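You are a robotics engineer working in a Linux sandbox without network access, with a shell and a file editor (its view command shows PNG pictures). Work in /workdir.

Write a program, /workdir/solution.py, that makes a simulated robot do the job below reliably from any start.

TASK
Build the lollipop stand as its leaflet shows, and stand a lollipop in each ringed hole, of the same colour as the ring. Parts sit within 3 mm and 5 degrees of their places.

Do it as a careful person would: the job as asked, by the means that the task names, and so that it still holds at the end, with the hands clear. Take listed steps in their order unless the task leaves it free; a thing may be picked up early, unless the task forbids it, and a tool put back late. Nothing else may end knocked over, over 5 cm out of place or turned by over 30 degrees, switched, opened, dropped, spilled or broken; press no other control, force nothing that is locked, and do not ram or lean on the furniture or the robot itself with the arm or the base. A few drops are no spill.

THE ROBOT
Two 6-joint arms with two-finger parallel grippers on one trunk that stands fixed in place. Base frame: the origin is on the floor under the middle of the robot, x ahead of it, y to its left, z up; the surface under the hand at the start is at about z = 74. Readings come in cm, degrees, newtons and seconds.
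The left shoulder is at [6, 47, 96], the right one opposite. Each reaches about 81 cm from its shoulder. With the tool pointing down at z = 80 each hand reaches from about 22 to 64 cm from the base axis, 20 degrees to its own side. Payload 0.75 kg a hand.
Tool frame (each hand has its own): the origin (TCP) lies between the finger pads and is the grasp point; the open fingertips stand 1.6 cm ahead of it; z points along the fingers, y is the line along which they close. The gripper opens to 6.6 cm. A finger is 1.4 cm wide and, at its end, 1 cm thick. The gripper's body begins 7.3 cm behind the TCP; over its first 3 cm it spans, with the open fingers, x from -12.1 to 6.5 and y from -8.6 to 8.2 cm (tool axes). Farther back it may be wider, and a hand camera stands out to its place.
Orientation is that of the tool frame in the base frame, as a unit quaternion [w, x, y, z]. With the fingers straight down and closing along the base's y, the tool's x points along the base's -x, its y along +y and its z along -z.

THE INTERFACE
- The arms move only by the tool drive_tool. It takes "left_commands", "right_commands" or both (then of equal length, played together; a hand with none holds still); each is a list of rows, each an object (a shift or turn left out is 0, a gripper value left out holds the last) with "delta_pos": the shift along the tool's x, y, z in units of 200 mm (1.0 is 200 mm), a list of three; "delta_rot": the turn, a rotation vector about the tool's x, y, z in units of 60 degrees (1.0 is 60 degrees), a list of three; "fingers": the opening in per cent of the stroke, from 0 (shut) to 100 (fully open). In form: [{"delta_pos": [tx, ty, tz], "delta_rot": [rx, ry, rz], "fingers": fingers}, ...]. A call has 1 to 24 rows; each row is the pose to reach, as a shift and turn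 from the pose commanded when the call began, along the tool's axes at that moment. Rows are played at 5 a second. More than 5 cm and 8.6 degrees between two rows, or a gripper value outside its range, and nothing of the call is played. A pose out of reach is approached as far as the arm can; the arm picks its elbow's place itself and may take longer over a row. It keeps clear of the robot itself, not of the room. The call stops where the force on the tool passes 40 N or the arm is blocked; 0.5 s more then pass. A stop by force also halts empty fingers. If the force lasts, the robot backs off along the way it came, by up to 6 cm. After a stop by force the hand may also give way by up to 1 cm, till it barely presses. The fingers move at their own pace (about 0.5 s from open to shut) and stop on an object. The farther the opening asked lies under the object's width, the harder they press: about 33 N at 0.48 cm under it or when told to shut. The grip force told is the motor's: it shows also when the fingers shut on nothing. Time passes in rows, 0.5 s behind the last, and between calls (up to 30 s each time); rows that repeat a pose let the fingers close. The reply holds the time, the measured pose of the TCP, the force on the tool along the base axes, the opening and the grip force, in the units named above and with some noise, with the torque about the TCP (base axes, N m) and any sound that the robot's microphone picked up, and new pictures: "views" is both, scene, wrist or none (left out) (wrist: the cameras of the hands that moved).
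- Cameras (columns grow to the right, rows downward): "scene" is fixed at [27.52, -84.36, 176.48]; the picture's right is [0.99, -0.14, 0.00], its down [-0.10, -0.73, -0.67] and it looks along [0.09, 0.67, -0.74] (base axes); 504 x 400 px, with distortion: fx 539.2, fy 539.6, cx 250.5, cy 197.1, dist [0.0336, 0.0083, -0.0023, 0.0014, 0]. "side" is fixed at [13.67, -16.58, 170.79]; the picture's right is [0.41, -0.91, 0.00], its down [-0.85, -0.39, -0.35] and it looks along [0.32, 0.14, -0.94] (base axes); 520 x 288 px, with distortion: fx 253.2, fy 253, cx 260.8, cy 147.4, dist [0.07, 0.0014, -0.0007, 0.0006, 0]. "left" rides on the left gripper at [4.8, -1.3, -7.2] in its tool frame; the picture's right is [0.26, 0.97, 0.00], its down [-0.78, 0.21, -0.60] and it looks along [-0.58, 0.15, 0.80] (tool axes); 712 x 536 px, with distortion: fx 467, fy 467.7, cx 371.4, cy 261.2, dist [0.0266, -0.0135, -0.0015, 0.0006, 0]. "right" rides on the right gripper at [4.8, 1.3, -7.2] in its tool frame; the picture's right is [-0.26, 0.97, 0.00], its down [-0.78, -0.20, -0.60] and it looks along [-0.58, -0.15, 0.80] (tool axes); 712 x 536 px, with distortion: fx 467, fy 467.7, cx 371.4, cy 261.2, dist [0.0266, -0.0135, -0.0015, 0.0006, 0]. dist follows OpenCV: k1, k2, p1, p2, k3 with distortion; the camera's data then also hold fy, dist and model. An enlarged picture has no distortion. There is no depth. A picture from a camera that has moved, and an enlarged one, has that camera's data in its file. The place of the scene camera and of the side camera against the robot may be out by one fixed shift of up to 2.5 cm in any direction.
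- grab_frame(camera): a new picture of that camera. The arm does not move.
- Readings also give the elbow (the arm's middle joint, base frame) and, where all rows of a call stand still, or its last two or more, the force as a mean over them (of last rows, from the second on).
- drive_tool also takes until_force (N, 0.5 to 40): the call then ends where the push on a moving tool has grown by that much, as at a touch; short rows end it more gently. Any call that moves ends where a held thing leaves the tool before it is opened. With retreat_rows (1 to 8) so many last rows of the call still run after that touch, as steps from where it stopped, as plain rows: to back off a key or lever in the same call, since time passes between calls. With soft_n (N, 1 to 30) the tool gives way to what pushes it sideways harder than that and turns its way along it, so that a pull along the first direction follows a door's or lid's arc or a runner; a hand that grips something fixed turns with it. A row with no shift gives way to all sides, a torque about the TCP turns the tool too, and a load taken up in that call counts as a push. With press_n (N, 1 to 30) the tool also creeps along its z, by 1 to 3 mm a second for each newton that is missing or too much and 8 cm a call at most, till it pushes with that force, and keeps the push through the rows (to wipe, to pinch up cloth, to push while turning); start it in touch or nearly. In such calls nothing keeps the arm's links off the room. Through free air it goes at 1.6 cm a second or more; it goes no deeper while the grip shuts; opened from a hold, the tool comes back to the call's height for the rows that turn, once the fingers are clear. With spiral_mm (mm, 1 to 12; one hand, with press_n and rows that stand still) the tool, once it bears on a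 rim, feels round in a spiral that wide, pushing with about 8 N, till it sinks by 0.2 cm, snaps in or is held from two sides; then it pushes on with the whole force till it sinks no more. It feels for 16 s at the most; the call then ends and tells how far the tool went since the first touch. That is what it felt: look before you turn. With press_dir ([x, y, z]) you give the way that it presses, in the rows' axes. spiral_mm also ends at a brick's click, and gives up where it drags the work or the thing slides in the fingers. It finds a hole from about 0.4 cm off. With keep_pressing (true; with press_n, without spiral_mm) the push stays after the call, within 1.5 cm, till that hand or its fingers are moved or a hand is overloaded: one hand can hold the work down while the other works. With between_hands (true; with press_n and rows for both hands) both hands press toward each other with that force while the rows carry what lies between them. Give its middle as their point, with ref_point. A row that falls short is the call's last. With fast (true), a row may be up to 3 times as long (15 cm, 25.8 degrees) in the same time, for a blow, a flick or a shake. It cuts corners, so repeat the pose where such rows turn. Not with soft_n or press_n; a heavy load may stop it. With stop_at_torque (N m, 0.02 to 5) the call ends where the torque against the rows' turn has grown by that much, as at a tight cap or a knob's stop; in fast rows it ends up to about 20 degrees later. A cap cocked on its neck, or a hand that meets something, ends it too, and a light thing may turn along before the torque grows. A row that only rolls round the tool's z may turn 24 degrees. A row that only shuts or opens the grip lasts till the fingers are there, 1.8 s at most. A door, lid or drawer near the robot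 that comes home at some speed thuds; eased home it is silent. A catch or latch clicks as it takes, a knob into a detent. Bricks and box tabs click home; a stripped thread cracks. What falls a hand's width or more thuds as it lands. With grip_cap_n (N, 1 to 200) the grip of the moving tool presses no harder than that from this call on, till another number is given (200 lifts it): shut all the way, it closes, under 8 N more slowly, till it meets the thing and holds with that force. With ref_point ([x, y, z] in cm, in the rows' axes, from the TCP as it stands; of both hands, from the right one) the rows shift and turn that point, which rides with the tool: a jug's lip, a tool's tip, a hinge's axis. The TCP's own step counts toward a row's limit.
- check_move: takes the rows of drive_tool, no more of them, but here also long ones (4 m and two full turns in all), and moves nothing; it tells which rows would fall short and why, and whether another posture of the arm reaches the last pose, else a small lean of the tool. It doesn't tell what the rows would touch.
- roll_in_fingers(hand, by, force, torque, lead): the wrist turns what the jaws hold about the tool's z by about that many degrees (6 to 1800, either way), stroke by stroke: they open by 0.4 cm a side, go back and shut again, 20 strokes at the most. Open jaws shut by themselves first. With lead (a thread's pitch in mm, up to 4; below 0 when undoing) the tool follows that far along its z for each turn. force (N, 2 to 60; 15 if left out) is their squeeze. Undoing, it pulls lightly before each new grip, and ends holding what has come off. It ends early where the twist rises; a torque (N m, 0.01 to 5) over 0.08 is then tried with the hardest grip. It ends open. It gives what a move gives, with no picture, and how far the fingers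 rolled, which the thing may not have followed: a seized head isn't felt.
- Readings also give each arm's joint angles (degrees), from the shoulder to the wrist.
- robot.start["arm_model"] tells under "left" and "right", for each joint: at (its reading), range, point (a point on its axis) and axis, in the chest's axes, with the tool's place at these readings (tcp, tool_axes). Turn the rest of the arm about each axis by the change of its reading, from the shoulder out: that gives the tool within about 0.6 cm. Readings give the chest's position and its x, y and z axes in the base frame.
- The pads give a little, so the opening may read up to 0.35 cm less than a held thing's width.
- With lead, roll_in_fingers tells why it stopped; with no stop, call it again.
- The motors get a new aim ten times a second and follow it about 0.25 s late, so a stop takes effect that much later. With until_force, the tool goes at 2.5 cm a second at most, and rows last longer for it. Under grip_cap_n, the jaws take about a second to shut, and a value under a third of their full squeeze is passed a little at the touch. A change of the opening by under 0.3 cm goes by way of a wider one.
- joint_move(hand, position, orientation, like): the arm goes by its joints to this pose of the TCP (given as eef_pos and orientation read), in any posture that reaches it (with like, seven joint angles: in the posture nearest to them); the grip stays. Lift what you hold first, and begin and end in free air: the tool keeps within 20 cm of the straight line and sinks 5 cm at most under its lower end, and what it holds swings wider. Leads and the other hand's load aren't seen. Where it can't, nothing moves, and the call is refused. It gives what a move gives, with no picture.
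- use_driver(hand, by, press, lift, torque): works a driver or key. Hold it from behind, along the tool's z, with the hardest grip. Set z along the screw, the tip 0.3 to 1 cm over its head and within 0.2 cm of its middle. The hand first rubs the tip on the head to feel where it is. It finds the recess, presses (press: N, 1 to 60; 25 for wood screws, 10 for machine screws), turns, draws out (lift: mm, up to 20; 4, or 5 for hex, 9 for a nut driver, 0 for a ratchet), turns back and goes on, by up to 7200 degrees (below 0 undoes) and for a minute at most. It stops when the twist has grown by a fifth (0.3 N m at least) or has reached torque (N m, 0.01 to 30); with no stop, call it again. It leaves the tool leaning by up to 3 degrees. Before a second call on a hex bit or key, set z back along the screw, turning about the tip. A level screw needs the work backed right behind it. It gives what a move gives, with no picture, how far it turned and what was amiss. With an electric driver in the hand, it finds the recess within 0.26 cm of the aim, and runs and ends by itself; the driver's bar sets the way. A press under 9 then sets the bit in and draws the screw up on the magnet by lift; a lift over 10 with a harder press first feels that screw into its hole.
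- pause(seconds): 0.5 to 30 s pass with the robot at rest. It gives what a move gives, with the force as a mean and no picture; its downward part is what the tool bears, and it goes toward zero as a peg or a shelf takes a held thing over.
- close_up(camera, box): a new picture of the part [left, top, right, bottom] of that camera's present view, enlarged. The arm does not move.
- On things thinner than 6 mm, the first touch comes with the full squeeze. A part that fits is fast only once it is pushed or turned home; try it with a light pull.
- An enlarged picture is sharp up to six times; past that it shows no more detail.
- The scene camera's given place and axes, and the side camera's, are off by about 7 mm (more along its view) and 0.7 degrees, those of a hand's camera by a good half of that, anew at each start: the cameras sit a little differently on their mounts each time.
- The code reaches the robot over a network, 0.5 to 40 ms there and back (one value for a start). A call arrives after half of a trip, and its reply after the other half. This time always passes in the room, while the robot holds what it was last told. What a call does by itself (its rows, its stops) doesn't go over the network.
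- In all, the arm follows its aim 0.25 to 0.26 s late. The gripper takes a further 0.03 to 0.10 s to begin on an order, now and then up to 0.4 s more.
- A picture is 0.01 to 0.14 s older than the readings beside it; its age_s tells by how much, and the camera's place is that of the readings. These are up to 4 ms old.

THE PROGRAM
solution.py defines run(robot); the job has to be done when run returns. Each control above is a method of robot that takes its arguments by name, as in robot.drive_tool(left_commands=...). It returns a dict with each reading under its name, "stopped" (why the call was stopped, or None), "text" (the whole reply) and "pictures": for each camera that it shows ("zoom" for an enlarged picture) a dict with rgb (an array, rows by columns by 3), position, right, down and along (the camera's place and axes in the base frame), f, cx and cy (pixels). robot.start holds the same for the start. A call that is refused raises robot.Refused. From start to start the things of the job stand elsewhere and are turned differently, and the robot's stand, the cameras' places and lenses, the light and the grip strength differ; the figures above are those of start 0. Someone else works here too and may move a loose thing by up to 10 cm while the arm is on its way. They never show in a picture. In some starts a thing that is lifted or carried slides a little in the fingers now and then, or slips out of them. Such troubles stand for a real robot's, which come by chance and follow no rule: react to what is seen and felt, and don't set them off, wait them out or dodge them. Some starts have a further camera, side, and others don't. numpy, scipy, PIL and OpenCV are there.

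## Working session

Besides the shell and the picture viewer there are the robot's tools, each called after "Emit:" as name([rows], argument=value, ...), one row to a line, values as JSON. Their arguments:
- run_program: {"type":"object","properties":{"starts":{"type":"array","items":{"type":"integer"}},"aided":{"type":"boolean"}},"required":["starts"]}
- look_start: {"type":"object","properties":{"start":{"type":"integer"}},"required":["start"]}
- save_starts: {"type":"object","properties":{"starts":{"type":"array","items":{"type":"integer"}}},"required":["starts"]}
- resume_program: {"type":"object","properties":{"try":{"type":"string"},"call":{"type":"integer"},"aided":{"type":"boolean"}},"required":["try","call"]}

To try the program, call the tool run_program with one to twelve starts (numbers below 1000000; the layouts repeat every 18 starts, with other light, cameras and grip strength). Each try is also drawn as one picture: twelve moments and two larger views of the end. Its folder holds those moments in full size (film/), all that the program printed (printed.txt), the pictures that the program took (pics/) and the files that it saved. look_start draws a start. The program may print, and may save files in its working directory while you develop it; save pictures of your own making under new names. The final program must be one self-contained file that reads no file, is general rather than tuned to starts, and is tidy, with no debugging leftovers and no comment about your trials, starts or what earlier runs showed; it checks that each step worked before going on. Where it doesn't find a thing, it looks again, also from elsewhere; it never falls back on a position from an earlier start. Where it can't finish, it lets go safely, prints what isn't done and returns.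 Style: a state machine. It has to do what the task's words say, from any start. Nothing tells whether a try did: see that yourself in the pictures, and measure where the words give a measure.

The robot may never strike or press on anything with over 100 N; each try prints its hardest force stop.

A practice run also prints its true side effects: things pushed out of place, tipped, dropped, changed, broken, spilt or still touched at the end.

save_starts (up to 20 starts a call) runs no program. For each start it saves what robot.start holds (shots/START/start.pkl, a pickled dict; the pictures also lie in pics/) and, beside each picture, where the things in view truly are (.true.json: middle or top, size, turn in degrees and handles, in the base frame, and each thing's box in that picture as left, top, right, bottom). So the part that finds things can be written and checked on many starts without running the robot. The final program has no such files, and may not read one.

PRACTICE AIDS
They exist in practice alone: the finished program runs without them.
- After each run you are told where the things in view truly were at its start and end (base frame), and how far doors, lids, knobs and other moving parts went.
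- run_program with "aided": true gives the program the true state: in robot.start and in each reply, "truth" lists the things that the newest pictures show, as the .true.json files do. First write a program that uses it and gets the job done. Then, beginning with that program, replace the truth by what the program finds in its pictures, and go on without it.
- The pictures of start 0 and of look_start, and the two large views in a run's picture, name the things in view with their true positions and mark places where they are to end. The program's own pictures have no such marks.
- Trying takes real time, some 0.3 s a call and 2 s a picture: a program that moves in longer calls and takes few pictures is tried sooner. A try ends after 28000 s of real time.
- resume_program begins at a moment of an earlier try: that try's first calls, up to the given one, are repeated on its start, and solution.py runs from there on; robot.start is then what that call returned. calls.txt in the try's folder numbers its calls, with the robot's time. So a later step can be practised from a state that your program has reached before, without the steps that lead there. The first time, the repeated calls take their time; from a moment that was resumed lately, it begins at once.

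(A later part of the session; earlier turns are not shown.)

```bash
cd /workdir; ls; ls src dev; wc -l src/*.py; free -m; cat dev/hook.py; cat dev/stop2.py; cat dev/build.sh
```

```text
__pycache__
dev
pics
runs
shots
solution.py
src
start0
v
dev:
_resume.py
bench0.pkl
bench1.pkl
bench10.pkl
bench11.pkl
bench12.pkl
bench13.pkl
bench16.pkl
bench17.pkl
bench2.pkl
bench3.pkl
bench4.pkl
bench5.pkl
bench6.pkl
bench7.pkl
bench8.pkl
bench9.pkl
brief.sh
build.sh
cal.pkl
cam.py
common.py
devlib.py
e1.pkl
e1.py
e2.pkl
e2.py
e3.py
e4.py
e5.py
e6.py
fix1.py
fix2.py
fix3.py
fix4.py
fv.py
hook.py
kin.py
last.py
map_010_start0.pkl
map_010_start10.pkl
map_011_start1.pkl
map_011_start13.pkl
map_011_start17.pkl
map_011_start2.pkl
map_011_start3.pkl
map_011_start4.pkl
map_011_start6.pkl
map_011_start7.pkl
mont.py
resume.py
src_022
src_031
src_old1
stop1.py
stop2.py
stop_survey.py
sub.py
t1.py
t10.py
t11.py
t12.py
t13.py
t14.py
t15.py
t16.py
t17.py
t18.py
t19.py
t2.py
t20.py
t21.py
t22.py
t23.py
t24.py
t25.py
t26.py
t27.py
t28.py
t29.py
t3.py
t30.py
t31.py
t32.py
t33.py
t34.py
t35.py
t36.py
t37.py
t38.py
t39.py
t4.py
t40.py
t41.py
t42.py
t43.py
t44.py
t45.py
t46.py
t47.py
t48.py
t49.py
t5.py
t50.py
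t51.py
t52.py
t53.py
t54.py
t55.py
t56.py
t57.py
t58.py
t59.py
t6.py
t60.py
t61.py
t62.py
t63.py
t64.py
t7.py
t8.py
t9.py
world.py

src:
a_geometry.py
b_chain.py
c_solids.py
d_vision.py
e_parts.py
f_arm.py
g_finding.py
h_plan.py
k_job.py
   132 src/a_geometry.py
    48 src/b_chain.py
    70 src/c_solids.py
   271 src/d_vision.py
   311 src/e_parts.py
   288 src/f_arm.py
   253 src/g_finding.py
   378 src/h_plan.py
   538 src/k_job.py
  2289 total
               total        used        free      shared  buff/cache   available
Mem:            3987         343        3339          13         526        3643
Swap:              0           0           0


# ================================================================ development hook
import pickle, time, traceback, os, sys
np.set_printoptions(precision=2, suppress=True, linewidth=220)
import builtins
_LOG = open('log.txt', 'w'); _TAIL = []
def print(*a):
    builtins.print(*a, file=_LOG, flush=True); s = ' '.join(map(str, a)); _TAIL.append(s[:170])
    if s.startswith(('Setback', 'EXC', 'Not in', 'The stand', 'real')): builtins.print('[%d %.0fs]' % (DEV['calls'] + DEV['base_calls'], DEV['last']['clock']), s)
DEV = dict(calls=0, pics={}, views=[], log=[], t0=time.time(), last=None)
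class Tap:
    def __init__(self, robot):
        self._robot = robot; self.Refused = robot.Refused; self.start = robot.start
        self._note(self.start)
    def _note(self, r):
        if 'clock' in r: DEV['last'] = r
        if r.get('truth'): DEV['truth'] = r['truth']
        for c, p in (r.get('pictures') or {}).items():
            p['id'] = (c, DEV['pics'].get(c, 0)); DEV['pics'][c] = p['id'][1] + 1
    def __getattr__(self, name):
        f = getattr(self._robot, name)
        def call(**kw):
            r = f(**kw); DEV['calls'] += 1; self._note(r)
            DEV['log'].append((DEV['calls'], name, kw, {k: v for k, v in r.items() if k not in ('pictures', 'text')}))
            for k in r:
                if 'reach' in k or k == 'heard' or 'short' in k: print('  !!', DEV['calls'] + DEV['base_calls'], k, r[k])
            return r
        return call
_view_init = View.__init__
def _init(self, picture, at, gains=None, mount=None, gap=None):
    _view_init(self, picture, at, gains, mount, gap)
    self.id, self.gains, self.call = picture.get('id'), gains, DEV['calls']
    DEV['views'].append(self)
    for v in DEV['views'][:-60]:
        if not getattr(v, 'kept', 0) and sys.getrefcount(v) < 5: v.rgb = v.clear = v.tint = None
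View.__init__ = _init
def _dump():
    pickle.dump([dict(id=v.id, at=v.at, gains=v.gains, mount=v.mount, gap=v.gap, arm=v.arm, joints=v.joints, call=v.call) for v in DEV['views']], open('views.pkl', 'wb'))
    pickle.dump(DEV['log'], open('log.pkl', 'wb'))
_run = run
def run(robot):
    try:
        (dev_run if 'dev_run' in globals() else _run)(Tap(robot))
    except Exception:
        print('EXCEPTION', ''.join(traceback.format_exc().splitlines(True)[-5:]))
    finally:
        _dump(); builtins.print('filled', sum(s.part is not None for s in DEV['job'].bench.seats)); print('real %.0f s, cpu %.0f s' % (time.time() - DEV['t0'], time.process_time()))

import io, base64, zlib
class _P(pickle.Pickler):
    def persistent_id(self, o):
        if isinstance(o, Tap): return ('robot',)
        if isinstance(o, View): return ('none',)
        if isinstance(o, dict) and o and all(isinstance(v, tuple) and len(v) == 2 and getattr(v[1], 'ndim', 0) == 3 for v in o.values()): return ('none',)
        if o is NOT_FOUND: return ('class', 'NOT_FOUND')
        if isinstance(o, type) and globals().get(o.__name__) is o: return ('class', o.__name__)
        if o is NO_MOVE: return ('class', 'NO_MOVE')
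        if isinstance(o, dict) and 'rgb' in o: return ('none',)
class _U(pickle.Unpickler):
    def persistent_load(self, p):
        return self.robot if p[0] == 'robot' else globals()[p[1]] if p[0] == 'class' else None
def _thaw(data, robot):
    u = _U(io.BytesIO(zlib.decompress(data))); u.robot = robot
    return u.load()
def _freeze(job, name):
    f = io.BytesIO(); _P(f).dump((job, name)); return zlib.compress(f.getvalue())
DEV['states'] = []; DEV['fits'] = []; DEV['base_calls'] = 0
def _wrap_state(name):
    f = getattr(Job, name)
    def state(self):
        DEV['job'] = self
        m = self.move; k = DEV['calls'] + DEV['base_calls']
        DEV['states'].append((k, name, _freeze(self, name)))
        print('[%d %.0fs] %s' % (k, DEV['last']['clock'], name), (m.part.name, m.arm.name, round(float(m.cost), 1), 'seat' if m.seat else m.goal[:2, 3], m.action + str(round(m.sweep, 1)) if m.action != 'grasp' else 'h%d' % m.part.holds.index(m.hold)) if name == 'approach' else '')
        if DEV.get('halt') or DEV.get('stop') and DEV['stop'](self, name): DEV['halt'] = 1; return None
        out = f(self)
        if name == 'find_parts': print('   ', '; '.join('%s %s' % (p.name.split()[0], 'MISSING' if p.pose is None else p.pose[:3, 3].round(1)) for p in self.bench.parts if self.bench.is_loose(p)))
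        return out
    state.__name__ = name
    setattr(Job, name, state)
for _n in 'find_base calibrate_arms survey find_parts choose approach nudge straighten grasp carry lay_down line_up insert release check recover regain inspect finish'.split():
    if hasattr(Job, _n): _wrap_state(_n)
def _logged(f):
    def g(outline, views, guess, *a, **k):
        DEV['depth'] = DEV.get('depth', 0) + 1
        try: F = f(outline, views, guess, *a, **k)
        finally: DEV['depth'] -= 1
        if not DEV['depth'] and DEV['states'] and DEV['states'][-1][1] not in ('find_base', 'calibrate_arms', 'find_parts', 'survey'):
            o = getattr(outline, '__self__', None)
            if o is None: o = dict(zip(outline.__code__.co_freevars, (c.cell_contents for c in outline.__closure__))).get('part')
            DEV['fits'].append(dict(call=DEV['calls'] + DEV['base_calls'], state=DEV['states'][-1][1], kind=type(o).__name__, name=getattr(o, 'name', '?'), views=[(v.id, v.at) for v in views], guess=guess, pose=F.pose, counts=F.counts))
            d = to_twist(inv(guess) @ F.pose)
            if DEV.get('loud', 1): print('     fit%d' % (len(DEV['fits']) - 1), getattr(o, 'name', '?'), 'turn', d[:3].round(1), 'move', F.pose[:3, 3] - guess[:3, 3], ' '.join('%s %d/%d' % (n, c[2], c[1]) for n, c in sorted(F.counts.items()) if c[1]))
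        return F
    return g
fit_outline = _logged(fit_outline)
for _c in (Part, Lollipop):
    _c.refit = (lambda f: lambda self, *a: _logged(lambda o, *b: f(self, *b))(self.outline, *a))(_c.refit)
Bench.sight = (lambda f: lambda self, seat, part, at, views: _logged(lambda o, *b: f(self, seat, part, at, views))(part.outline, views, at))(Bench.sight)
dev_print = print
def dev_note(job, what):
    m = job.move; a = m.arm; r = DEV['last']; d = to_twist(inv(m.goal) @ a.tool @ job.aim)
    print('    ', what, 'off', job.offsets().ravel(), 'turn', (m.goal[:3, :3] @ d[:3]).round(1), 'F', r[a.name + '_wrist_force'], 'dq', a.command - a.read, 'gap', a.gap)
_play = Arm.play
def _play_logged(self, path, *a, **k):
    try: return _play(self, path, *a, **k)
    finally: DEV['log'][-1][3]['cmd'] = (self.name, self.command, self.read)
Arm.play = _play_logged
_dump0 = _dump
def _dump():
    _dump0(); pickle.dump(DEV['states'], open('states.pkl', 'wb')); pickle.dump(DEV['fits'], open('fits.pkl', 'wb'))
def dev_print(*a):
    if a[0].strip() != '?': print(*a)

def _stop(job, name):
    DEV['rec'] = DEV.get('rec', 0) + (name == 'recover')
    return DEV['rec'] >= 9
DEV['stop'] = _stop
#!/bin/sh
# usage: build.sh [final | extra files]
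cd /workdir
if [ "$1" = final ]; then cat src/*.py > solution.py; else cat src/*.py dev/hook.py "$@" > solution.py; fi
python3 -m py_compile solution.py
```

```bash
cd /workdir; cat dev/t64.py; cat dev/t27.py; cat src/c_solids.py
```

```text
from t27 import *
import tracemalloc, resource
run=sys.argv[1]; S=pickle.load(open(f'/workdir/runs/{run}/states.pkl','rb'))
def meas(label,f):
    tracemalloc.start(); t=time.process_time(); out=f(); p=tracemalloc.get_traced_memory()[1]; tracemalloc.stop(); print(label,'peak %.0f MB, %.1f s'%(p/1e6,time.process_time()-t)); return out
first=True
for c,name,_ in S:
    if name=='insert':
        j=state(run,c,name)
        if not isinstance(j.move.part,Lollipop): meas(f'{c} lookouts {j.move.part.name}',j.lookouts)
    if name=='choose':
        j=state(run,c,name)
        if first:
            V=meas('views',lambda:[open_view(d) for d in run_views(run) if 0<d['call']<=c]); print(len(V)); meas('find_parts',lambda:j.bench.find_parts(V)); first=False; del V
        if j.bench.filled()<11: meas(f'{c} next_move',j.bench.next_move)
j=state(run,[s[0] for s in S if s[1]=='inspect'][0],'inspect'); a=j.arms[0]
def f():
    pts=np.vstack([b.landmarks() for b in (j.base,j.bench.shelf)]); q,s,sl=j.sight_postures(a,j.base.pose[:3,3],(34,40,46),np.arange(-15,76,10)); return a.share_shown(a.chain.tool(q),pts,j.bench.things())
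meas('look_at',f)
print('maxrss',resource.getrusage(resource.RUSAGE_SELF).ru_maxrss/1e3)
from devlib import *
import zlib,io
class U(pickle.Unpickler):
    def persistent_load(s,p): return globals()[p[1]] if p[0]=='class' else None
def state(run,call,name=None):
    S=[s for s in pickle.load(open(f'/workdir/runs/{run}/states.pkl','rb')) if s[0]==call and name in (None,s[1])][0]
    return U(io.BytesIO(zlib.decompress(S[2]))).load()[0]
if __name__=='__main__':
  for call in (164,193):
    j=state('017_start8',call); m=j.move; a=m.arm; w=j.other(a)
    c,r=a.spheres(a.read,load=NO_LOAD); print(call,a.name,a.read,w.read,'tool',a.tool[:3,3],a.tool[:3,2],a.tool[:3,1],'w',w.tool[:3,3],w.tool[:3,2])
    g=w.solid().distance(c)-r; print(' watcher',g.min(),np.argmin(g),c[np.argmin(g)])
    for p in j.bench.parts:
        if p.pose is not None:
            g=np.min([s.distance(c)-r for s in p.solids()],0)
            if g.min()<3: print(' ',p.name,g.min().round(2),hand_spheres(a.gap)[np.argmin(g)] if np.argmin(g)<len(hand_spheres(1)) else 'link')


# ---------------------------------------------------------------- keeping clear

@dataclass
class Solid:
    """A box with rounded edges: all points within `radius` of the box of these half sizes."""
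    frame: np.ndarray
    half: tuple
    radius: float = 0.0

    def distance(self, points):
        return norm(np.maximum(np.abs(apply(inv(self.frame), points)) - self.half, 0)) - self.radius


@dataclass
class Cloud:
    """A solid made of spheres."""
    centres: np.ndarray
    radii: np.ndarray

    def distance(self, points):
        return np.min(cdist(points, self.centres) - self.radii, 1)


class Relief:
    """The marked half-centimetre cells of a level grid, raised to a height."""

    def __init__(self, frame, mask, height):
        self.frame, self.height = frame, height
        self.gaps = np.clip(cv2.distanceTransform(np.uint8(~mask), cv2.DIST_L2, 5) / 2 - 0.25, 0, 50)

    def distance(self, points):
        x, y, z = np.moveaxis(apply(inv(self.frame), points), -1, 0)
        row, column = (np.clip(np.rint(2 * v), 0, n - 1).astype(int) for v, n in zip((y, x), self.gaps.shape))
        return np.hypot(self.gaps[row, column], np.maximum(z - self.height, 0))


def block(frame, xs, ys, zs, radius=0.0):
    low, high = np.array([xs, ys, zs], float).T
    return Solid(frame @ pose(p=(low + high) / 2), (high - low) / 2, radius)


def clearance(centres, radii, solids):
    """The least gap between sets of spheres (..., n, 3) and the solids."""
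    points = centres.reshape(-1, 3)
    gaps = np.full(len(points), 50.0)
    for solid in solids:
        gaps = np.minimum(gaps, solid.distance(points))
    return np.min(gaps.reshape(centres.shape[:-1]) - radii, -1)


def is_in_sight(eyes, points, solids):
    """For each eye and point, whether the line of sight is free of the solids."""
    ways = unit(eyes[:, None] - points)[:, :, None]
    distances = np.geomspace(0.7, 18, 16)
    return clearance(points[:, None] + ways * distances[:, None], 0.08 * distances, solids) > 0


def hand_spheres(gap):
    """Spheres (x, y, z, radius) that fill a gripper in its tool frame."""
    finger = ((1.1, 0.25, 0.5), (0.3, 0.6, 0.55), (-0.7, 0.8, 0.7), (-1.9, 1.05, 0.9), (-3.3, 1.35, 1.15),
              (-5.0, 1.75, 1.35), (-6.6, 1.75, 1.35))
    pairs = list(itertools.product((-1, 1), repeat=2))
    spheres = [(sx * x, sy * (gap / 2 + r), z, r) for z, x, r in finger for sx, sy in pairs]
    spheres += [(sx * 1.5, sy * y, -8.8, 2.7) for y in (1.2, 3.6, 5.4, 7.0) for sx, sy in pairs]
    spheres += [(x, y, z, 2.9) for x, z in ((-10.3, -10.6), (-8.0, -11.5), (-5.5, -12.0)) for y in (-1.3, 1.3)]
    spheres += [(x, y, z, 1.6) for x, z in ((5.8, -8.2), (4.2, -9.0)) for y in (-1.4, 1.4)]
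    spheres += [(-1.2, 0, -13, 4.6), (0, 0, -17, 4), (0, 0, -21, 4)]
    return np.array(spheres)
```

```bash
cd /workdir; cat src/k_job.py
```

```text
# ---------------------------------------------------------------- the job

MOST_EFFORT, MOST_LOOKS, MOST_TRIES, MOST_LEAN = 40, 3, 4, 2.6
SLIDING = (0, 0, 1), (0.3, 0.3, 0)  # how far the stand may have turned and slid on the table
SURVEY = ((-13, 5), (-13, 18), (-12, 32), (1, 34), (12, 34), (22, 30), (11, 18), (12, 5))


def spread_out(postures, costs, count, taken):
    """Picks postures that are at ease and differ as much as they can, in a short order."""
    scale = np.array([25, 15, 20, 50, 25, 90])
    chosen = []
    for _ in range(count):
        distance = np.min([norm((postures - q) / scale) for q in [taken, *chosen]], 0)
        chosen.append(postures[np.argmax(distance - costs)])
    ordered = [taken]
    while chosen:
        ordered.append(chosen.pop(np.argmin([np.abs(q - ordered[-1]).max() for q in chosen])))
    return ordered[1:]


class Job:
    """The state machine: each state is a method that returns the next one, or raises a Setback."""

    def __init__(self, robot):
        self.arms = [Arm(robot, 'right'), Arm(robot, 'left')]
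        self.arms[1].other, self.arms[0].other = self.arms
        self.bench = Bench(self.arms)
        self.base = self.bench.base
        self.chance = np.random.default_rng(0)
        self.is_calibrated = False
        self.views, self.looks, self.leans = [], 0, []
        self.move, self.aim, self.postures, self.tries = None, None, [], 0

    def work(self, state):
        """Runs the states. It gives up after too many moves and setbacks without a further seat filled."""
        effort, most_filled = 0, 0
        while state and effort < MOST_EFFORT:
            try:
                state = state()
            except Setback as setback:
                print(f'Setback: {setback}.')
                state = self.recover
            effort += (state == self.choose) + 3 * (state == self.recover)
            if state == self.choose and self.bench.filled() > most_filled:
                effort, most_filled = 0, self.bench.filled()
        self.finish()

    # -- getting about and looking

    def obstacles(self, arm):
        """What the arm must keep clear of. Until the table is mapped, it counts as covered with tall things."""
        solids = [arm.other.solid()]
        if self.base.pose is None:
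            return solids + [ROBOT_BODY, table_top(16), block(WORLD, (50, 120), (-100, 100), (0, TABLE + 30))]
        if self.bench.table is None:
            solids += [block(self.base.pose, (14, 60), (-100, 100), (-3, 26)), table_top(14.5)]
        return solids + self.bench.solids()

    def park(self, arm):
        goal = arm.chain.joints(pose(tool_axes(0, 30, 0), (38, arm.side * 50, TABLE + 32)))
        goal[3:] = 0, 60, np.clip(arm.read[5], -120, 120)
        if np.abs(goal - arm.read)[:3].max() > 8:
            arm.travel(goal, self.obstacles(arm))

    def sight_postures(self, arm, target, distances, leans, rolls=(0, 180), steepest=50):
        poses = np.concatenate([arm.viewpoints(target, d, leans, rolls) for d in distances])
        slant = angle_between((poses @ arm.camera)[:, :3, 3] - target, UP)
        q, strain, room = arm.rate(poses, self.obstacles(arm) + [table_top(14.5)])
        good = (room > 2) & (slant < steepest)
        return q[good], strain[good], slant[good]

    def look_at(self, arm, target, slant=0, points=None):
        """A view of a target from about this far off the vertical, showing as many of the points as it can."""
        q, strain, slants = self.sight_postures(arm, target, (34, 40, 46), np.arange(-15, 76, 10))
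        if not len(q):
            return None
        costs = strain + np.abs(slants - slant) / 25 + np.abs(q - arm.read).max(1) / 120
        if points is not None:
            costs += 5 * (1 - arm.share_shown(arm.chain.tool(q), points, self.bench.things()))
        arm.travel(q[np.argmin(costs)], self.obstacles(arm), FULL_GAP, look=True)
        return arm.view()

    def look_around(self, arm):
        """Looks at each part of the table on the arm's side; each further round goes to other viewpoints."""
        for x, y in SURVEY:
            target = apply(self.base.pose, (x, arm.side * y, -Base.size[2]))
            around = target + [(0, 0, 0), (5, 0, 0), (-5, 0, 0), (0, 5, 0), (0, -5, 0)]
            if np.min(sum(view.shows(around, 45) for view in self.views)) < 3 + 2 * self.looks:
                aside = self.chance.uniform(-4, 4, 3) * [1, 1, 0] * bool(self.looks)
                self.views += filter(None, [self.look_at(arm, target + aside, 15 * self.looks)])

    def look_at_stand(self, arm):
        """Two views of the stand, from which its place is brought up to date."""
        bench, base = self.bench, self.base
        boards = [board for board in (base, bench.shelf) if not bench.is_loose(board)]
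        points = np.vstack([board.landmarks() for board in boards])
        targets = apply(base.pose, [(-2, -3, 7), (-2, 3, 7)])
        views = [view for target, slant in zip(targets, (45, 25)) if (view := self.look_at(arm, target, slant, points))]
        known, covariance = base.pose, doubt(0.01, 0.01) + doubt(*SLIDING)
        finds = (fit.pose for view in views if (fit := find_board(base, view, known[2, 3])))
        for guess in itertools.chain([known], finds):
            bench.move_stand(base, guess)
            fit = fit_outline(bench.bare_outline(base, base.pose), views, base.pose, covariance, (20, 12, 8, 4, 3))
            if base.is_seen(fit):
                bench.move_stand(base, fit.pose)
                return views
        bench.move_stand(base, known)
        raise Setback('the base is not where it was')

    def close_views(self):
        """Views of the part to be taken, from near its grip and with the tool turned as for the grip."""
        arm, part = self.move.arm, self.move.part
        shifts = np.stack(grid((0, -3, 3, 6), (0, -2.5, 2.5, -5, 5), (-APPROACH, -8, -11)), -1)
        poses = part.pose @ inv(self.move.held) @ pose(p=shifts)
        q, strain, room = arm.rate(poses, self.obstacles(arm), FULL_GAP)
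        strays, sizes = pose(p=np.stack(grid((-0.8, 0.8), (-0.8, 0.8), [0]), -1)), np.zeros(len(poses))
        for i in np.flatnonzero(room > 1):
            eye = (inv(part.pose) @ poses[i] @ arm.camera)[:3, 3]
            points = np.vstack([edge.points for edge in part.outline(eye)])
            shown = arm.pictures(poses[i] @ strays, apply(part.pose, points))
            flat = np.float32(points @ turn_onto(UP, unit(eye)))[shown.any(0), :2]
            sizes[i] = shown.mean() * math.sqrt(cv2.contourArea(cv2.convexHull(flat))) if len(flat) else 0
        if not sizes.any():
            arm.travel(arm.joints(poses[0]), self.obstacles(arm), self.move.hold.opening, look=True)
            yield arm.view()
            return
        merits = np.where(sizes > 0, sizes / sizes.max() - 0.02 * norm(shifts) - 0.1 * np.minimum(strain, 5), -np.inf)
        for _ in range(MOST_LOOKS):
            best = np.argmax(merits)
            arm.travel(q[best], self.obstacles(arm), FULL_GAP, look=True)
            yield arm.view()
            merits -= 0.5 * (norm(shifts - shifts[best]) < 4)

    # -- states: getting to know the table

    def find_base(self):
        def views():
            yield from (arm.view() for arm in self.arms)
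            for x, y in ((45, 0), (45, -20), (45, 20), (32, 0), (58, 0)):
                arm = self.arms[y > 0]
                self.park(arm.other)
                yield self.look_at(arm, np.array([x, y, TABLE]), self.chance.uniform(0, 30))
        for view in filter(None, views()):
            fit = find_board(self.base, view, TABLE + Base.size[2])
            if fit:
                self.base.pose = levelled(fit.pose)
                return self.calibrate_arms
        raise Setback('the base is not to be seen')

    def calibrate_arms(self):
        """Each camera views the base from many postures, which tells how far its arm's readings are out."""
        self.views, sightings = [], []
        for arm in self.arms:
            self.park(arm.other)
            middle = apply(self.base.pose, (-1.5, 0, 0))
            q, strain, _ = self.sight_postures(arm, middle, (24, 30), np.arange(-10, 71, 10), range(-135, 181, 45), 40)
            for goal in spread_out(q, 0.7 * strain, 8, arm.read) if len(q) else ():
                arm.travel(goal, self.obstacles(arm), look=True)
                view = arm.view()
                self.views.append(view)
                fit = find_board(self.base, view, self.base.pose[2, 3])
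                if fit:
                    sightings.append((view, Fit(view.local(fit.pose), fit.information, fit.counts)))
            if sum(view.arm == arm.name for view, _ in sightings) < 4:
                raise Setback(f'the {arm.name} camera has too few views of the base')
            self.base.pose, misfits = calibrate(self.arms, sightings, self.base.pose)
            dev_print(arm.name, misfits, arm.errors, self.base.pose[:3, 3], heading(self.base.pose[:3, 0]))
            if np.median(misfits) > 3:
                raise Setback(f'the views of the {arm.name} camera disagree')
            for view in self.views:
                viewer = self.arms[view.arm == 'left']
                view.at = viewer.chain.tool(view.joints) @ viewer.camera
            self.look_around(arm)
        self.is_calibrated = True
        return self.find_parts

    def survey(self):
        for arm in self.arms:
            self.park(arm.other)
            if not self.views:
                self.views = self.look_at_stand(arm)
                self.bench.check_seats(self.views)
            self.look_around(arm)
        return self.find_parts

    def find_parts(self):
        self.bench.find_parts(self.views)
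        self.looks += 1
        if self.bench.missing() and self.looks < MOST_LOOKS:
            return self.survey
        self.views, self.looks = [], 0
        return self.choose

    # -- states: moving one part

    def choose(self):
        self.move, self.postures, self.tries = None, [], 0
        if self.bench.filled() == len(self.bench.seats):
            return self.inspect
        move = self.bench.next_move()
        if not move < NO_MOVE:
            raise Setback('no part that is next in turn can be reached')
        self.move = move
        return self.approach

    def approach(self):
        """Takes a close look at the part and brings the open fingers before it."""
        move = self.move
        arm, part, hinge = move.arm, move.part, pose(p=move.part.pose[:3, 3])
        self.park(arm.other)
        covariance = doubt((0.7, 0.7, 8), (0.4, 0.4, 0.1), inv(part.pose) @ hinge)
        fits = (part.refit([view], part.pose, covariance, hinge) for view in self.close_views())
        fit = next(filter(part.is_located, fits), None)
        if fit:
            part.pose, tool = fit.pose, fit.pose @ inv(move.held)
            if not np.isfinite(arm.access(tool[None], self.bench.solids(), move.hold.opening, -0.15)[0]):
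                return self.choose
            arm.travel(arm.joints(tool @ shift(z=-APPROACH)), self.obstacles(arm), move.hold.opening, look=True)
            last = fit_outline(part.outline, [arm.view()], part.pose, doubt(1, 0.15), (12, 8, 5, 4))
            if last.matched() > 0.4 * fit.share() * last.seen() - 6:
                return getattr(self, move.action)
        if self.bench.is_loose(part):
            part.pose = None
        raise Setback(f'the {part.name} is not where it was')

    def close_in(self):
        arm, tool = self.move.arm, self.move.part.pose @ inv(self.move.held)
        for _ in range(3):
            if not arm.arrive(tool, -2.5 * tool[:3, 2]) or norm(arm.tool[:3, 3] - tool[:3, 3]) < 0.2:
                break
        dev_print('     miss', arm.tool[:3, 3] - tool[:3, 3], 'F', DEV['last'][arm.name + '_wrist_force'])
        return tool

    def nudge(self):
        """Rolls a lollipop away from what it lies against."""
        arm, part, sweep = self.move.arm, self.move.part, self.move.sweep
        tool = self.close_in()
        arm.glide(shift(z=max(arm.tool[2, 3] - tool[2, 3], 0)) @ tool @ shift(y=sweep))
        dev_print('     swept', inv(tool)[:3] @ arm.tool[:, 3], 'F', DEV['last'][arm.name + '_wrist_force'])
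        part.pose = part.rolled(tool[:3, 1] * (sweep - math.copysign(0.5, sweep)))
        arm.slide(shift(z=LIFT) @ arm.tool)
        return self.choose

    def straighten(self):
        """Pushes the sign from its lean until its tab lies along one side of the slot, where friction holds it."""
        move = self.move
        arm, tool = move.arm, move.part.pose @ inv(move.held)
        arm.slide(tool)
        for share in (0.2, 1):
            arm.arrive(tool @ shift(y=share * move.sweep), -0.7 * move.sweep * tool[:3, 1])
            dev_print('     miss', (inv(tool @ shift(y=share * move.sweep)) @ arm.tool)[:3, 3], move.sweep)
        move.part.pose = move.goal
        arm.slide(tool)
        arm.slide(tool @ shift(z=-APPROACH))
        return self.choose

    def grasp(self):
        move = self.move
        arm, part = move.arm, move.part
        self.close_in()
        arm.set_gap(0)
        dev_print('     gap', arm.gap)
        if not move.hold.is_filled(arm.gap):
            raise Setback(f'the fingers missed the {part.name}')
        part.pose = None
        self.carry_as(part.settled(move.held, move.hold))
        arm.slide(shift(z=LIFT) @ arm.tool, look=bool(move.seat))
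        self.check_grip()
        if move.seat:
            self.measure_held(arm.view(), (2, 4, 2), (0.3, 0.1, 0.3))
        return self.carry

    def check_grip(self):
        if not self.move.hold.is_filled(self.move.arm.gap):
            raise Setback(f'the {self.move.part.name} has slipped out of the fingers')

    def carry_as(self, held):
        spheres = self.move.part.spheres()
        self.move.held = self.aim = held
        self.move.arm.load = np.column_stack([apply(held, spheres[:, :3]), spheres[:, 3]])

    def fit_held(self, views, turn, slide):
        """Finds the held part in the tool frame; it may have turned and slid between the fingers by about so much."""
        arm, part, held = self.move.arm, self.move.part, self.move.held
        views = [view.in_frame(arm.tool) for view in views]
        self.check_grip()
        fit = part.refit(views, held, doubt(turn, slide, inv(held) @ shift(z=PAD)), pose(rx(-90), PAD * UP))
        if fit.matched() < 0.25 * fit.seen() - 3:
            raise Setback(f'the {part.name} is not in the hand as it was')
        return fit

    def measure_held(self, view, turn, slide):
        fit = self.fit_held([view], turn, slide)
        self.carry_as(fit.pose)
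        return fit

    def carry(self):
        move = self.move
        arm, tool = move.arm, shift(z=2.5 + move.part.depth * bool(move.seat)) @ move.goal @ inv(move.held)
        if move.seat and isinstance(move.part, Lollipop):
            tool = shift(z=-1) @ tool @ shift(z=-2)
        arm.travel(arm.joints(tool), self.obstacles(arm))
        self.check_grip()
        return self.line_up if move.seat else self.lay_down

    def lay_down(self):
        move = self.move
        move.arm.arrive(shift(z=0.1) @ move.goal @ inv(move.held), 2 * UP)
        self.check_grip()
        self.bench.within_reach.add(move.part)
        return self.release

    def line_up(self):
        """Measures where the part and its seat are, and holds it over the seat."""
        move = self.move
        self.tries += 1
        if self.tries > MOST_TRIES:
            raise Setback(f'the {move.part.name} does not go into its seat')
        if isinstance(move.part, Lollipop):
            self.sight_tip()
        else:
            move.arm.arrive(shift(z=move.part.depth + 1.0) @ move.goal @ inv(move.held), 1.5 * UP, look=True)
            self.measure_held(move.arm.view(), (1, 4, 1), (0.3, 0.05, 0.3))
            self.postures = self.postures or self.lookouts()
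            self.aim = self.fit_held(self.watch(2), 2, 0.3).pose
        for _ in range(5):
            move.arm.arrive(shift(z=move.part.depth + 0.6) @ move.goal @ inv(self.aim), 1.5 * UP)
            dev_note(self, 'hover')
            if norm(self.offsets()[:, :2]).max() < 0.12:
                break
        return self.insert

    def sight_tip(self):
        """Measures a lollipop and its hole by the hand's own camera, with the tip showing against the ring."""
        move = self.move
        arm, part = move.arm, move.part

        def from_hole(tool):
            eye, mouth = (tool @ arm.camera)[:3, 3], move.seat.entries()[0]
            ray = apply(tool @ move.held, -part.length * UP) - eye
            return eye + ray * (mouth[2] - eye[2]) / ray[2] - mouth

        for _ in range(4):
            tool = shift(z=part.depth + 1.5) @ move.goal @ inv(move.held)
            beside = 0.9 * unit(tool[:3, 1] * [1, 1, 0]) * np.sign(arm.camera[1, 3])
            arm.arrive(pose(p=beside - from_hole(tool)) @ tool, 1.5 * UP, look=True)
            view = arm.view()
            fit = self.measure_held(view, (2, 4, 2), (0.3, 0.05, 0.3))
            self.anchor(view, True)
            dev_print('     tip at', from_hole(arm.tool), 'beside', beside, 'pitch %.1f' % pitch(-move.held[:3, 2]), move.held[:3, 3])
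            is_tip_seen = part.is_located(fit) and fit.matched('tip') >= 3 and fit.share('tip') > 0.6
            if is_tip_seen and norm(from_hole(arm.tool) - beside) < 0.3:
                return
        raise Setback(f'the tip of the {part.name} is not to be seen')

    def lookouts(self):
        """Two postures from which the free hand's camera sees the seat and the held part from different sides."""
        move = self.move
        arm, watcher, board = move.arm, move.arm.other, move.seat.board
        mouths = move.seat.entries()
        target = mouths.mean(0) + UP
        poses = np.concatenate([watcher.viewpoints(target, d, np.arange(-30, 91, 10), range(-135, 181, 45))
                                for d in (21, 27, 34)])
        eyes = (poses @ watcher.camera)[:, :3, 3]
        slant = angle_between(eyes - target, UP)
        poses, eyes, slant = (values[(slant > 25) & (slant < 72)] for values in (poses, eyes, slant))
        tool = move.goal @ inv(move.held)
        sweep = [arm.solid(arm.joints(T)) for T in (tool, tool @ shift(z=-APPROACH))]
        q, strain, room = watcher.rate(poses, self.obstacles(watcher) + sweep)
        good = room > 3
        q, poses, eyes, costs = q[good], poses[good], eyes[good], strain[good] + ((slant[good] - 52) / 25) ** 2
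        if not len(q):
            raise Setback(f'the {watcher.name} camera has no view of the seat')
        blockers = [Cloud(*arm.spheres(arm.read, load=NO_LOAD)), *self.bench.things(board)]
        outline = apply(arm.tool, arm.load[:, :3])
        outline = outline[norm(outline - arm.tool[:3, 3]) > 2.5]
        held = move.part.solids(arm.tool @ move.held)
        sights = (mouths + 0.5 * UP, blockers, 3), (board.landmarks(), blockers + held, 5), (outline, blockers, 3)
        for points, solids, weight in sights:
            costs += weight * (1 - watcher.share_shown(poses, points, solids))
        costs += (norm(eyes - target) / 30) ** 2
        apart = angle_between((eyes - target)[:, None], eyes - target)
        pairs = costs[:, None] + costs + (np.maximum(45 - apart, 0) / 15) ** 2 + cdist(q, q, 'chebyshev') / 200
        return list(q[list(np.unravel_index(np.argmin(pairs), pairs.shape))])

    def watch(self, count):
        """Takes views from so many of the lookouts, the nearest first, and yields each at once."""
        watcher = self.move.arm.other
        for i, q in enumerate(sorted(self.postures, key=lambda q: np.abs(q - watcher.read).max())[:count]):
            if np.abs(q - watcher.read).max() > 4:
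                watcher.travel(q, self.obstacles(watcher), FULL_GAP, look=True)
            yield self.anchor(watcher.view(), i == 0)

    def anchor(self, view, may_have_slid):
        """Sets a view right by the seat's board, after bringing the stand's place up to date if it may have slid."""
        board = self.move.seat.board
        covariance = doubt(0.15, 0.08) + may_have_slid * doubt(*SLIDING)
        outline = self.bench.bare_outline(board, board.pose)
        fit = fit_outline(outline, [view], board.pose, covariance, (24, 14, 8, 4, 3), 1.2)
        if fit.matched(*board.rings) < 18:
            raise Setback(f'the {board.name} is not where it was')
        if may_have_slid:
            self.move.goal = self.bench.move_stand(board, fit.pose) @ self.move.goal
        view.at = board.pose @ inv(fit.pose) @ view.at
        return view

    def offsets(self):
        return self.move.seat.offsets(self.move.arm.tool @ self.aim, self.move.goal)

    def insert(self):
        """Lowers the part into its seat, with a light push and a wiggle where it catches."""
        move = self.move
        arm, part, tool, mouth = move.arm, move.part, move.goal @ inv(self.aim), move.seat.entries().mean(0)
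        arm.arrive(shift(z=part.depth - 0.4) @ tool, 1.5 * UP, learn=0)
        dev_note(self, 'entry')
        arm.bear(shift(z=part.depth / 3 + part.drop) @ tool, np.zeros((2, 3)), mouth)
        dev_note(self, 'half')
        for down, sideways in part.pushes:
            wiggle = rz(np.arange(0, 720 * bool(sideways), 60))[:, :, 0] * sideways
            arm.bear(shift(z=part.drop) @ tool, np.vstack([wiggle, np.zeros((2, 3))]) - down * UP, mouth)
            dev_note(self, f'push {down}')
            if self.offsets()[:, 2].max() < 0.1 + 2 * part.drop:
                break
        arm.bear(arm.tool, np.zeros((2, 3)), mouth)
        if self.offsets()[:, 2].max() < 0.8 and self.is_seen_in():
            return self.release
        arm.slide(shift(z=part.depth + 1.5 - self.offsets()[:, 2].min()) @ arm.tool)
        return self.line_up

    def is_seen_in(self):
        """Whether the free hand's camera, if it watches, shows the held part down in its seat."""
        move, views = self.move, list(self.watch(1))
        fit = self.bench.sight(move.seat, move.part, move.arm.tool @ self.aim, views)
        return not views or self.bench.is_home(move.seat, move.part, fit, 0.8)

    def release(self):
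        move = self.move
        arm = move.arm
        move.part.pose, arm.load = move.goal, NO_LOAD
        arm.set_gap(move.hold.release)
        arm.slide(arm.tool @ shift(z=-APPROACH), look=bool(move.seat))
        return self.check if move.seat else self.choose

    def check(self):
        move = self.move
        move.seat.part, views = move.part, [move.arm.view()]
        views += self.watch(1)
        with contextlib.suppress(Setback):
            self.anchor(views[0], False)
        fit = self.bench.sight(move.seat, move.part, move.part.pose, views)
        if not self.bench.is_home(move.seat, move.part, fit):
            raise Setback(f'the {move.part.name} is not in its seat')
        return self.choose

    # -- states: putting things right, and ending

    def recover(self):
        """Gets the hands clear after a setback. A part that is still held is carried on; else all is found anew."""
        move = self.move
        if not self.is_calibrated:
            return self.find_base
        if move and len(move.arm.load) and move.hold.is_filled(move.arm.gap):
            self.back_off(move.arm, shift(z=3) @ move.arm.tool)
            return self.regain
        if move:
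            self.move, move.arm.load = None, NO_LOAD
            self.bench.failures.append(move)
            move.arm.set_gap(move.hold.opening)
            self.back_off(move.arm, move.arm.tool @ shift(z=-3))
        self.views = []
        return self.survey

    def back_off(self, arm, tool):
        if np.isfinite(arm.strain(arm.chain.joints(tool))) and tool[2, 3] < TABLE + 30:
            arm.slide(tool)

    def regain(self):
        """Finds the stand and the held part anew. After too many tries the part is laid down, to be taken afresh."""
        move, bench = self.move, self.bench
        self.tries += 1
        if self.tries <= MOST_TRIES:
            self.look_at_stand(move.arm.other)
            self.measure_held(move.arm.view(), (2, 8, 2), (0.6, 0.05, 0.6))
        self.park(move.arm.other)
        take, onward = Take(move.arm, move.part, move.hold, move.held[None], np.zeros(1)), NO_MOVE
        is_usable = self.tries <= MOST_TRIES and np.isfinite(move.part.grip_cost(take.helds)[0])
        if move.seat and (is_usable or move.part.resting is None):
            onward, self.tries = bench.setting(take, move.seat, bench.solids()), self.tries % MOST_TRIES
        if not onward < NO_MOVE and move.part.resting is not None:
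            bench.failures.append(move)
            onward = bench.laying(take, *bench.spots(move.part))
        if not onward < NO_MOVE:
            onward = bench.letting_go(move)
        if not onward < NO_MOVE:
            raise Setback(f'there is no place for the {move.part.name}')
        self.move, self.aim, self.postures = onward, onward.held, []
        return self.carry

    def inspect(self):
        self.views = []
        for arm in self.arms:
            self.park(arm.other)
            self.views += self.look_at_stand(arm)
        self.bench.check_seats(self.views)
        if self.bench.filled() < len(self.bench.seats):
            return self.survey
        self.leans.append(self.bench.lean(self.views))
        dev_print('     lean', self.leans)
        if abs(self.leans[-1]) < min(MOST_LEAN, 1.9 + 0.15 * len(self.leans)) or len(self.leans) > 2 * MOST_TRIES:
            return None
        move = self.bench.straightening(self.leans[-1] + 0.3 * np.sum(np.sign(self.leans)))
        self.move = move if move < NO_MOVE else None
        return self.move and self.approach

    def finish(self):
        """Lets go of what is still held, takes the hands clear and tells what is not done."""
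        for arm in self.arms:
            with contextlib.suppress(Setback):
                if len(arm.load):
                    move = self.bench.letting_go(self.move)
                    if move < NO_MOVE:
                        arm.travel(arm.joints(move.goal @ inv(move.held)), self.obstacles(arm))
                    arm.load = NO_LOAD
                if self.move and self.move.arm is arm:
                    arm.set_gap(min(arm.gap + 1.1, FULL_GAP))
                    self.back_off(arm, arm.tool @ shift(z=-APPROACH))
                self.park(arm)
        empty = [seat.name for seat in self.bench.seats if seat.part is None]
        print('Not in place: ' + ', '.join(empty) + '.' if empty else 'The stand is built and filled.')
        if self.leans and abs(self.leans[-1]) >= MOST_LEAN:
            print(f'The sign still leans by {abs(self.leans[-1]):.0f} degrees.')


def run(robot):
    job = Job(robot)
    job.work(job.find_base)
```

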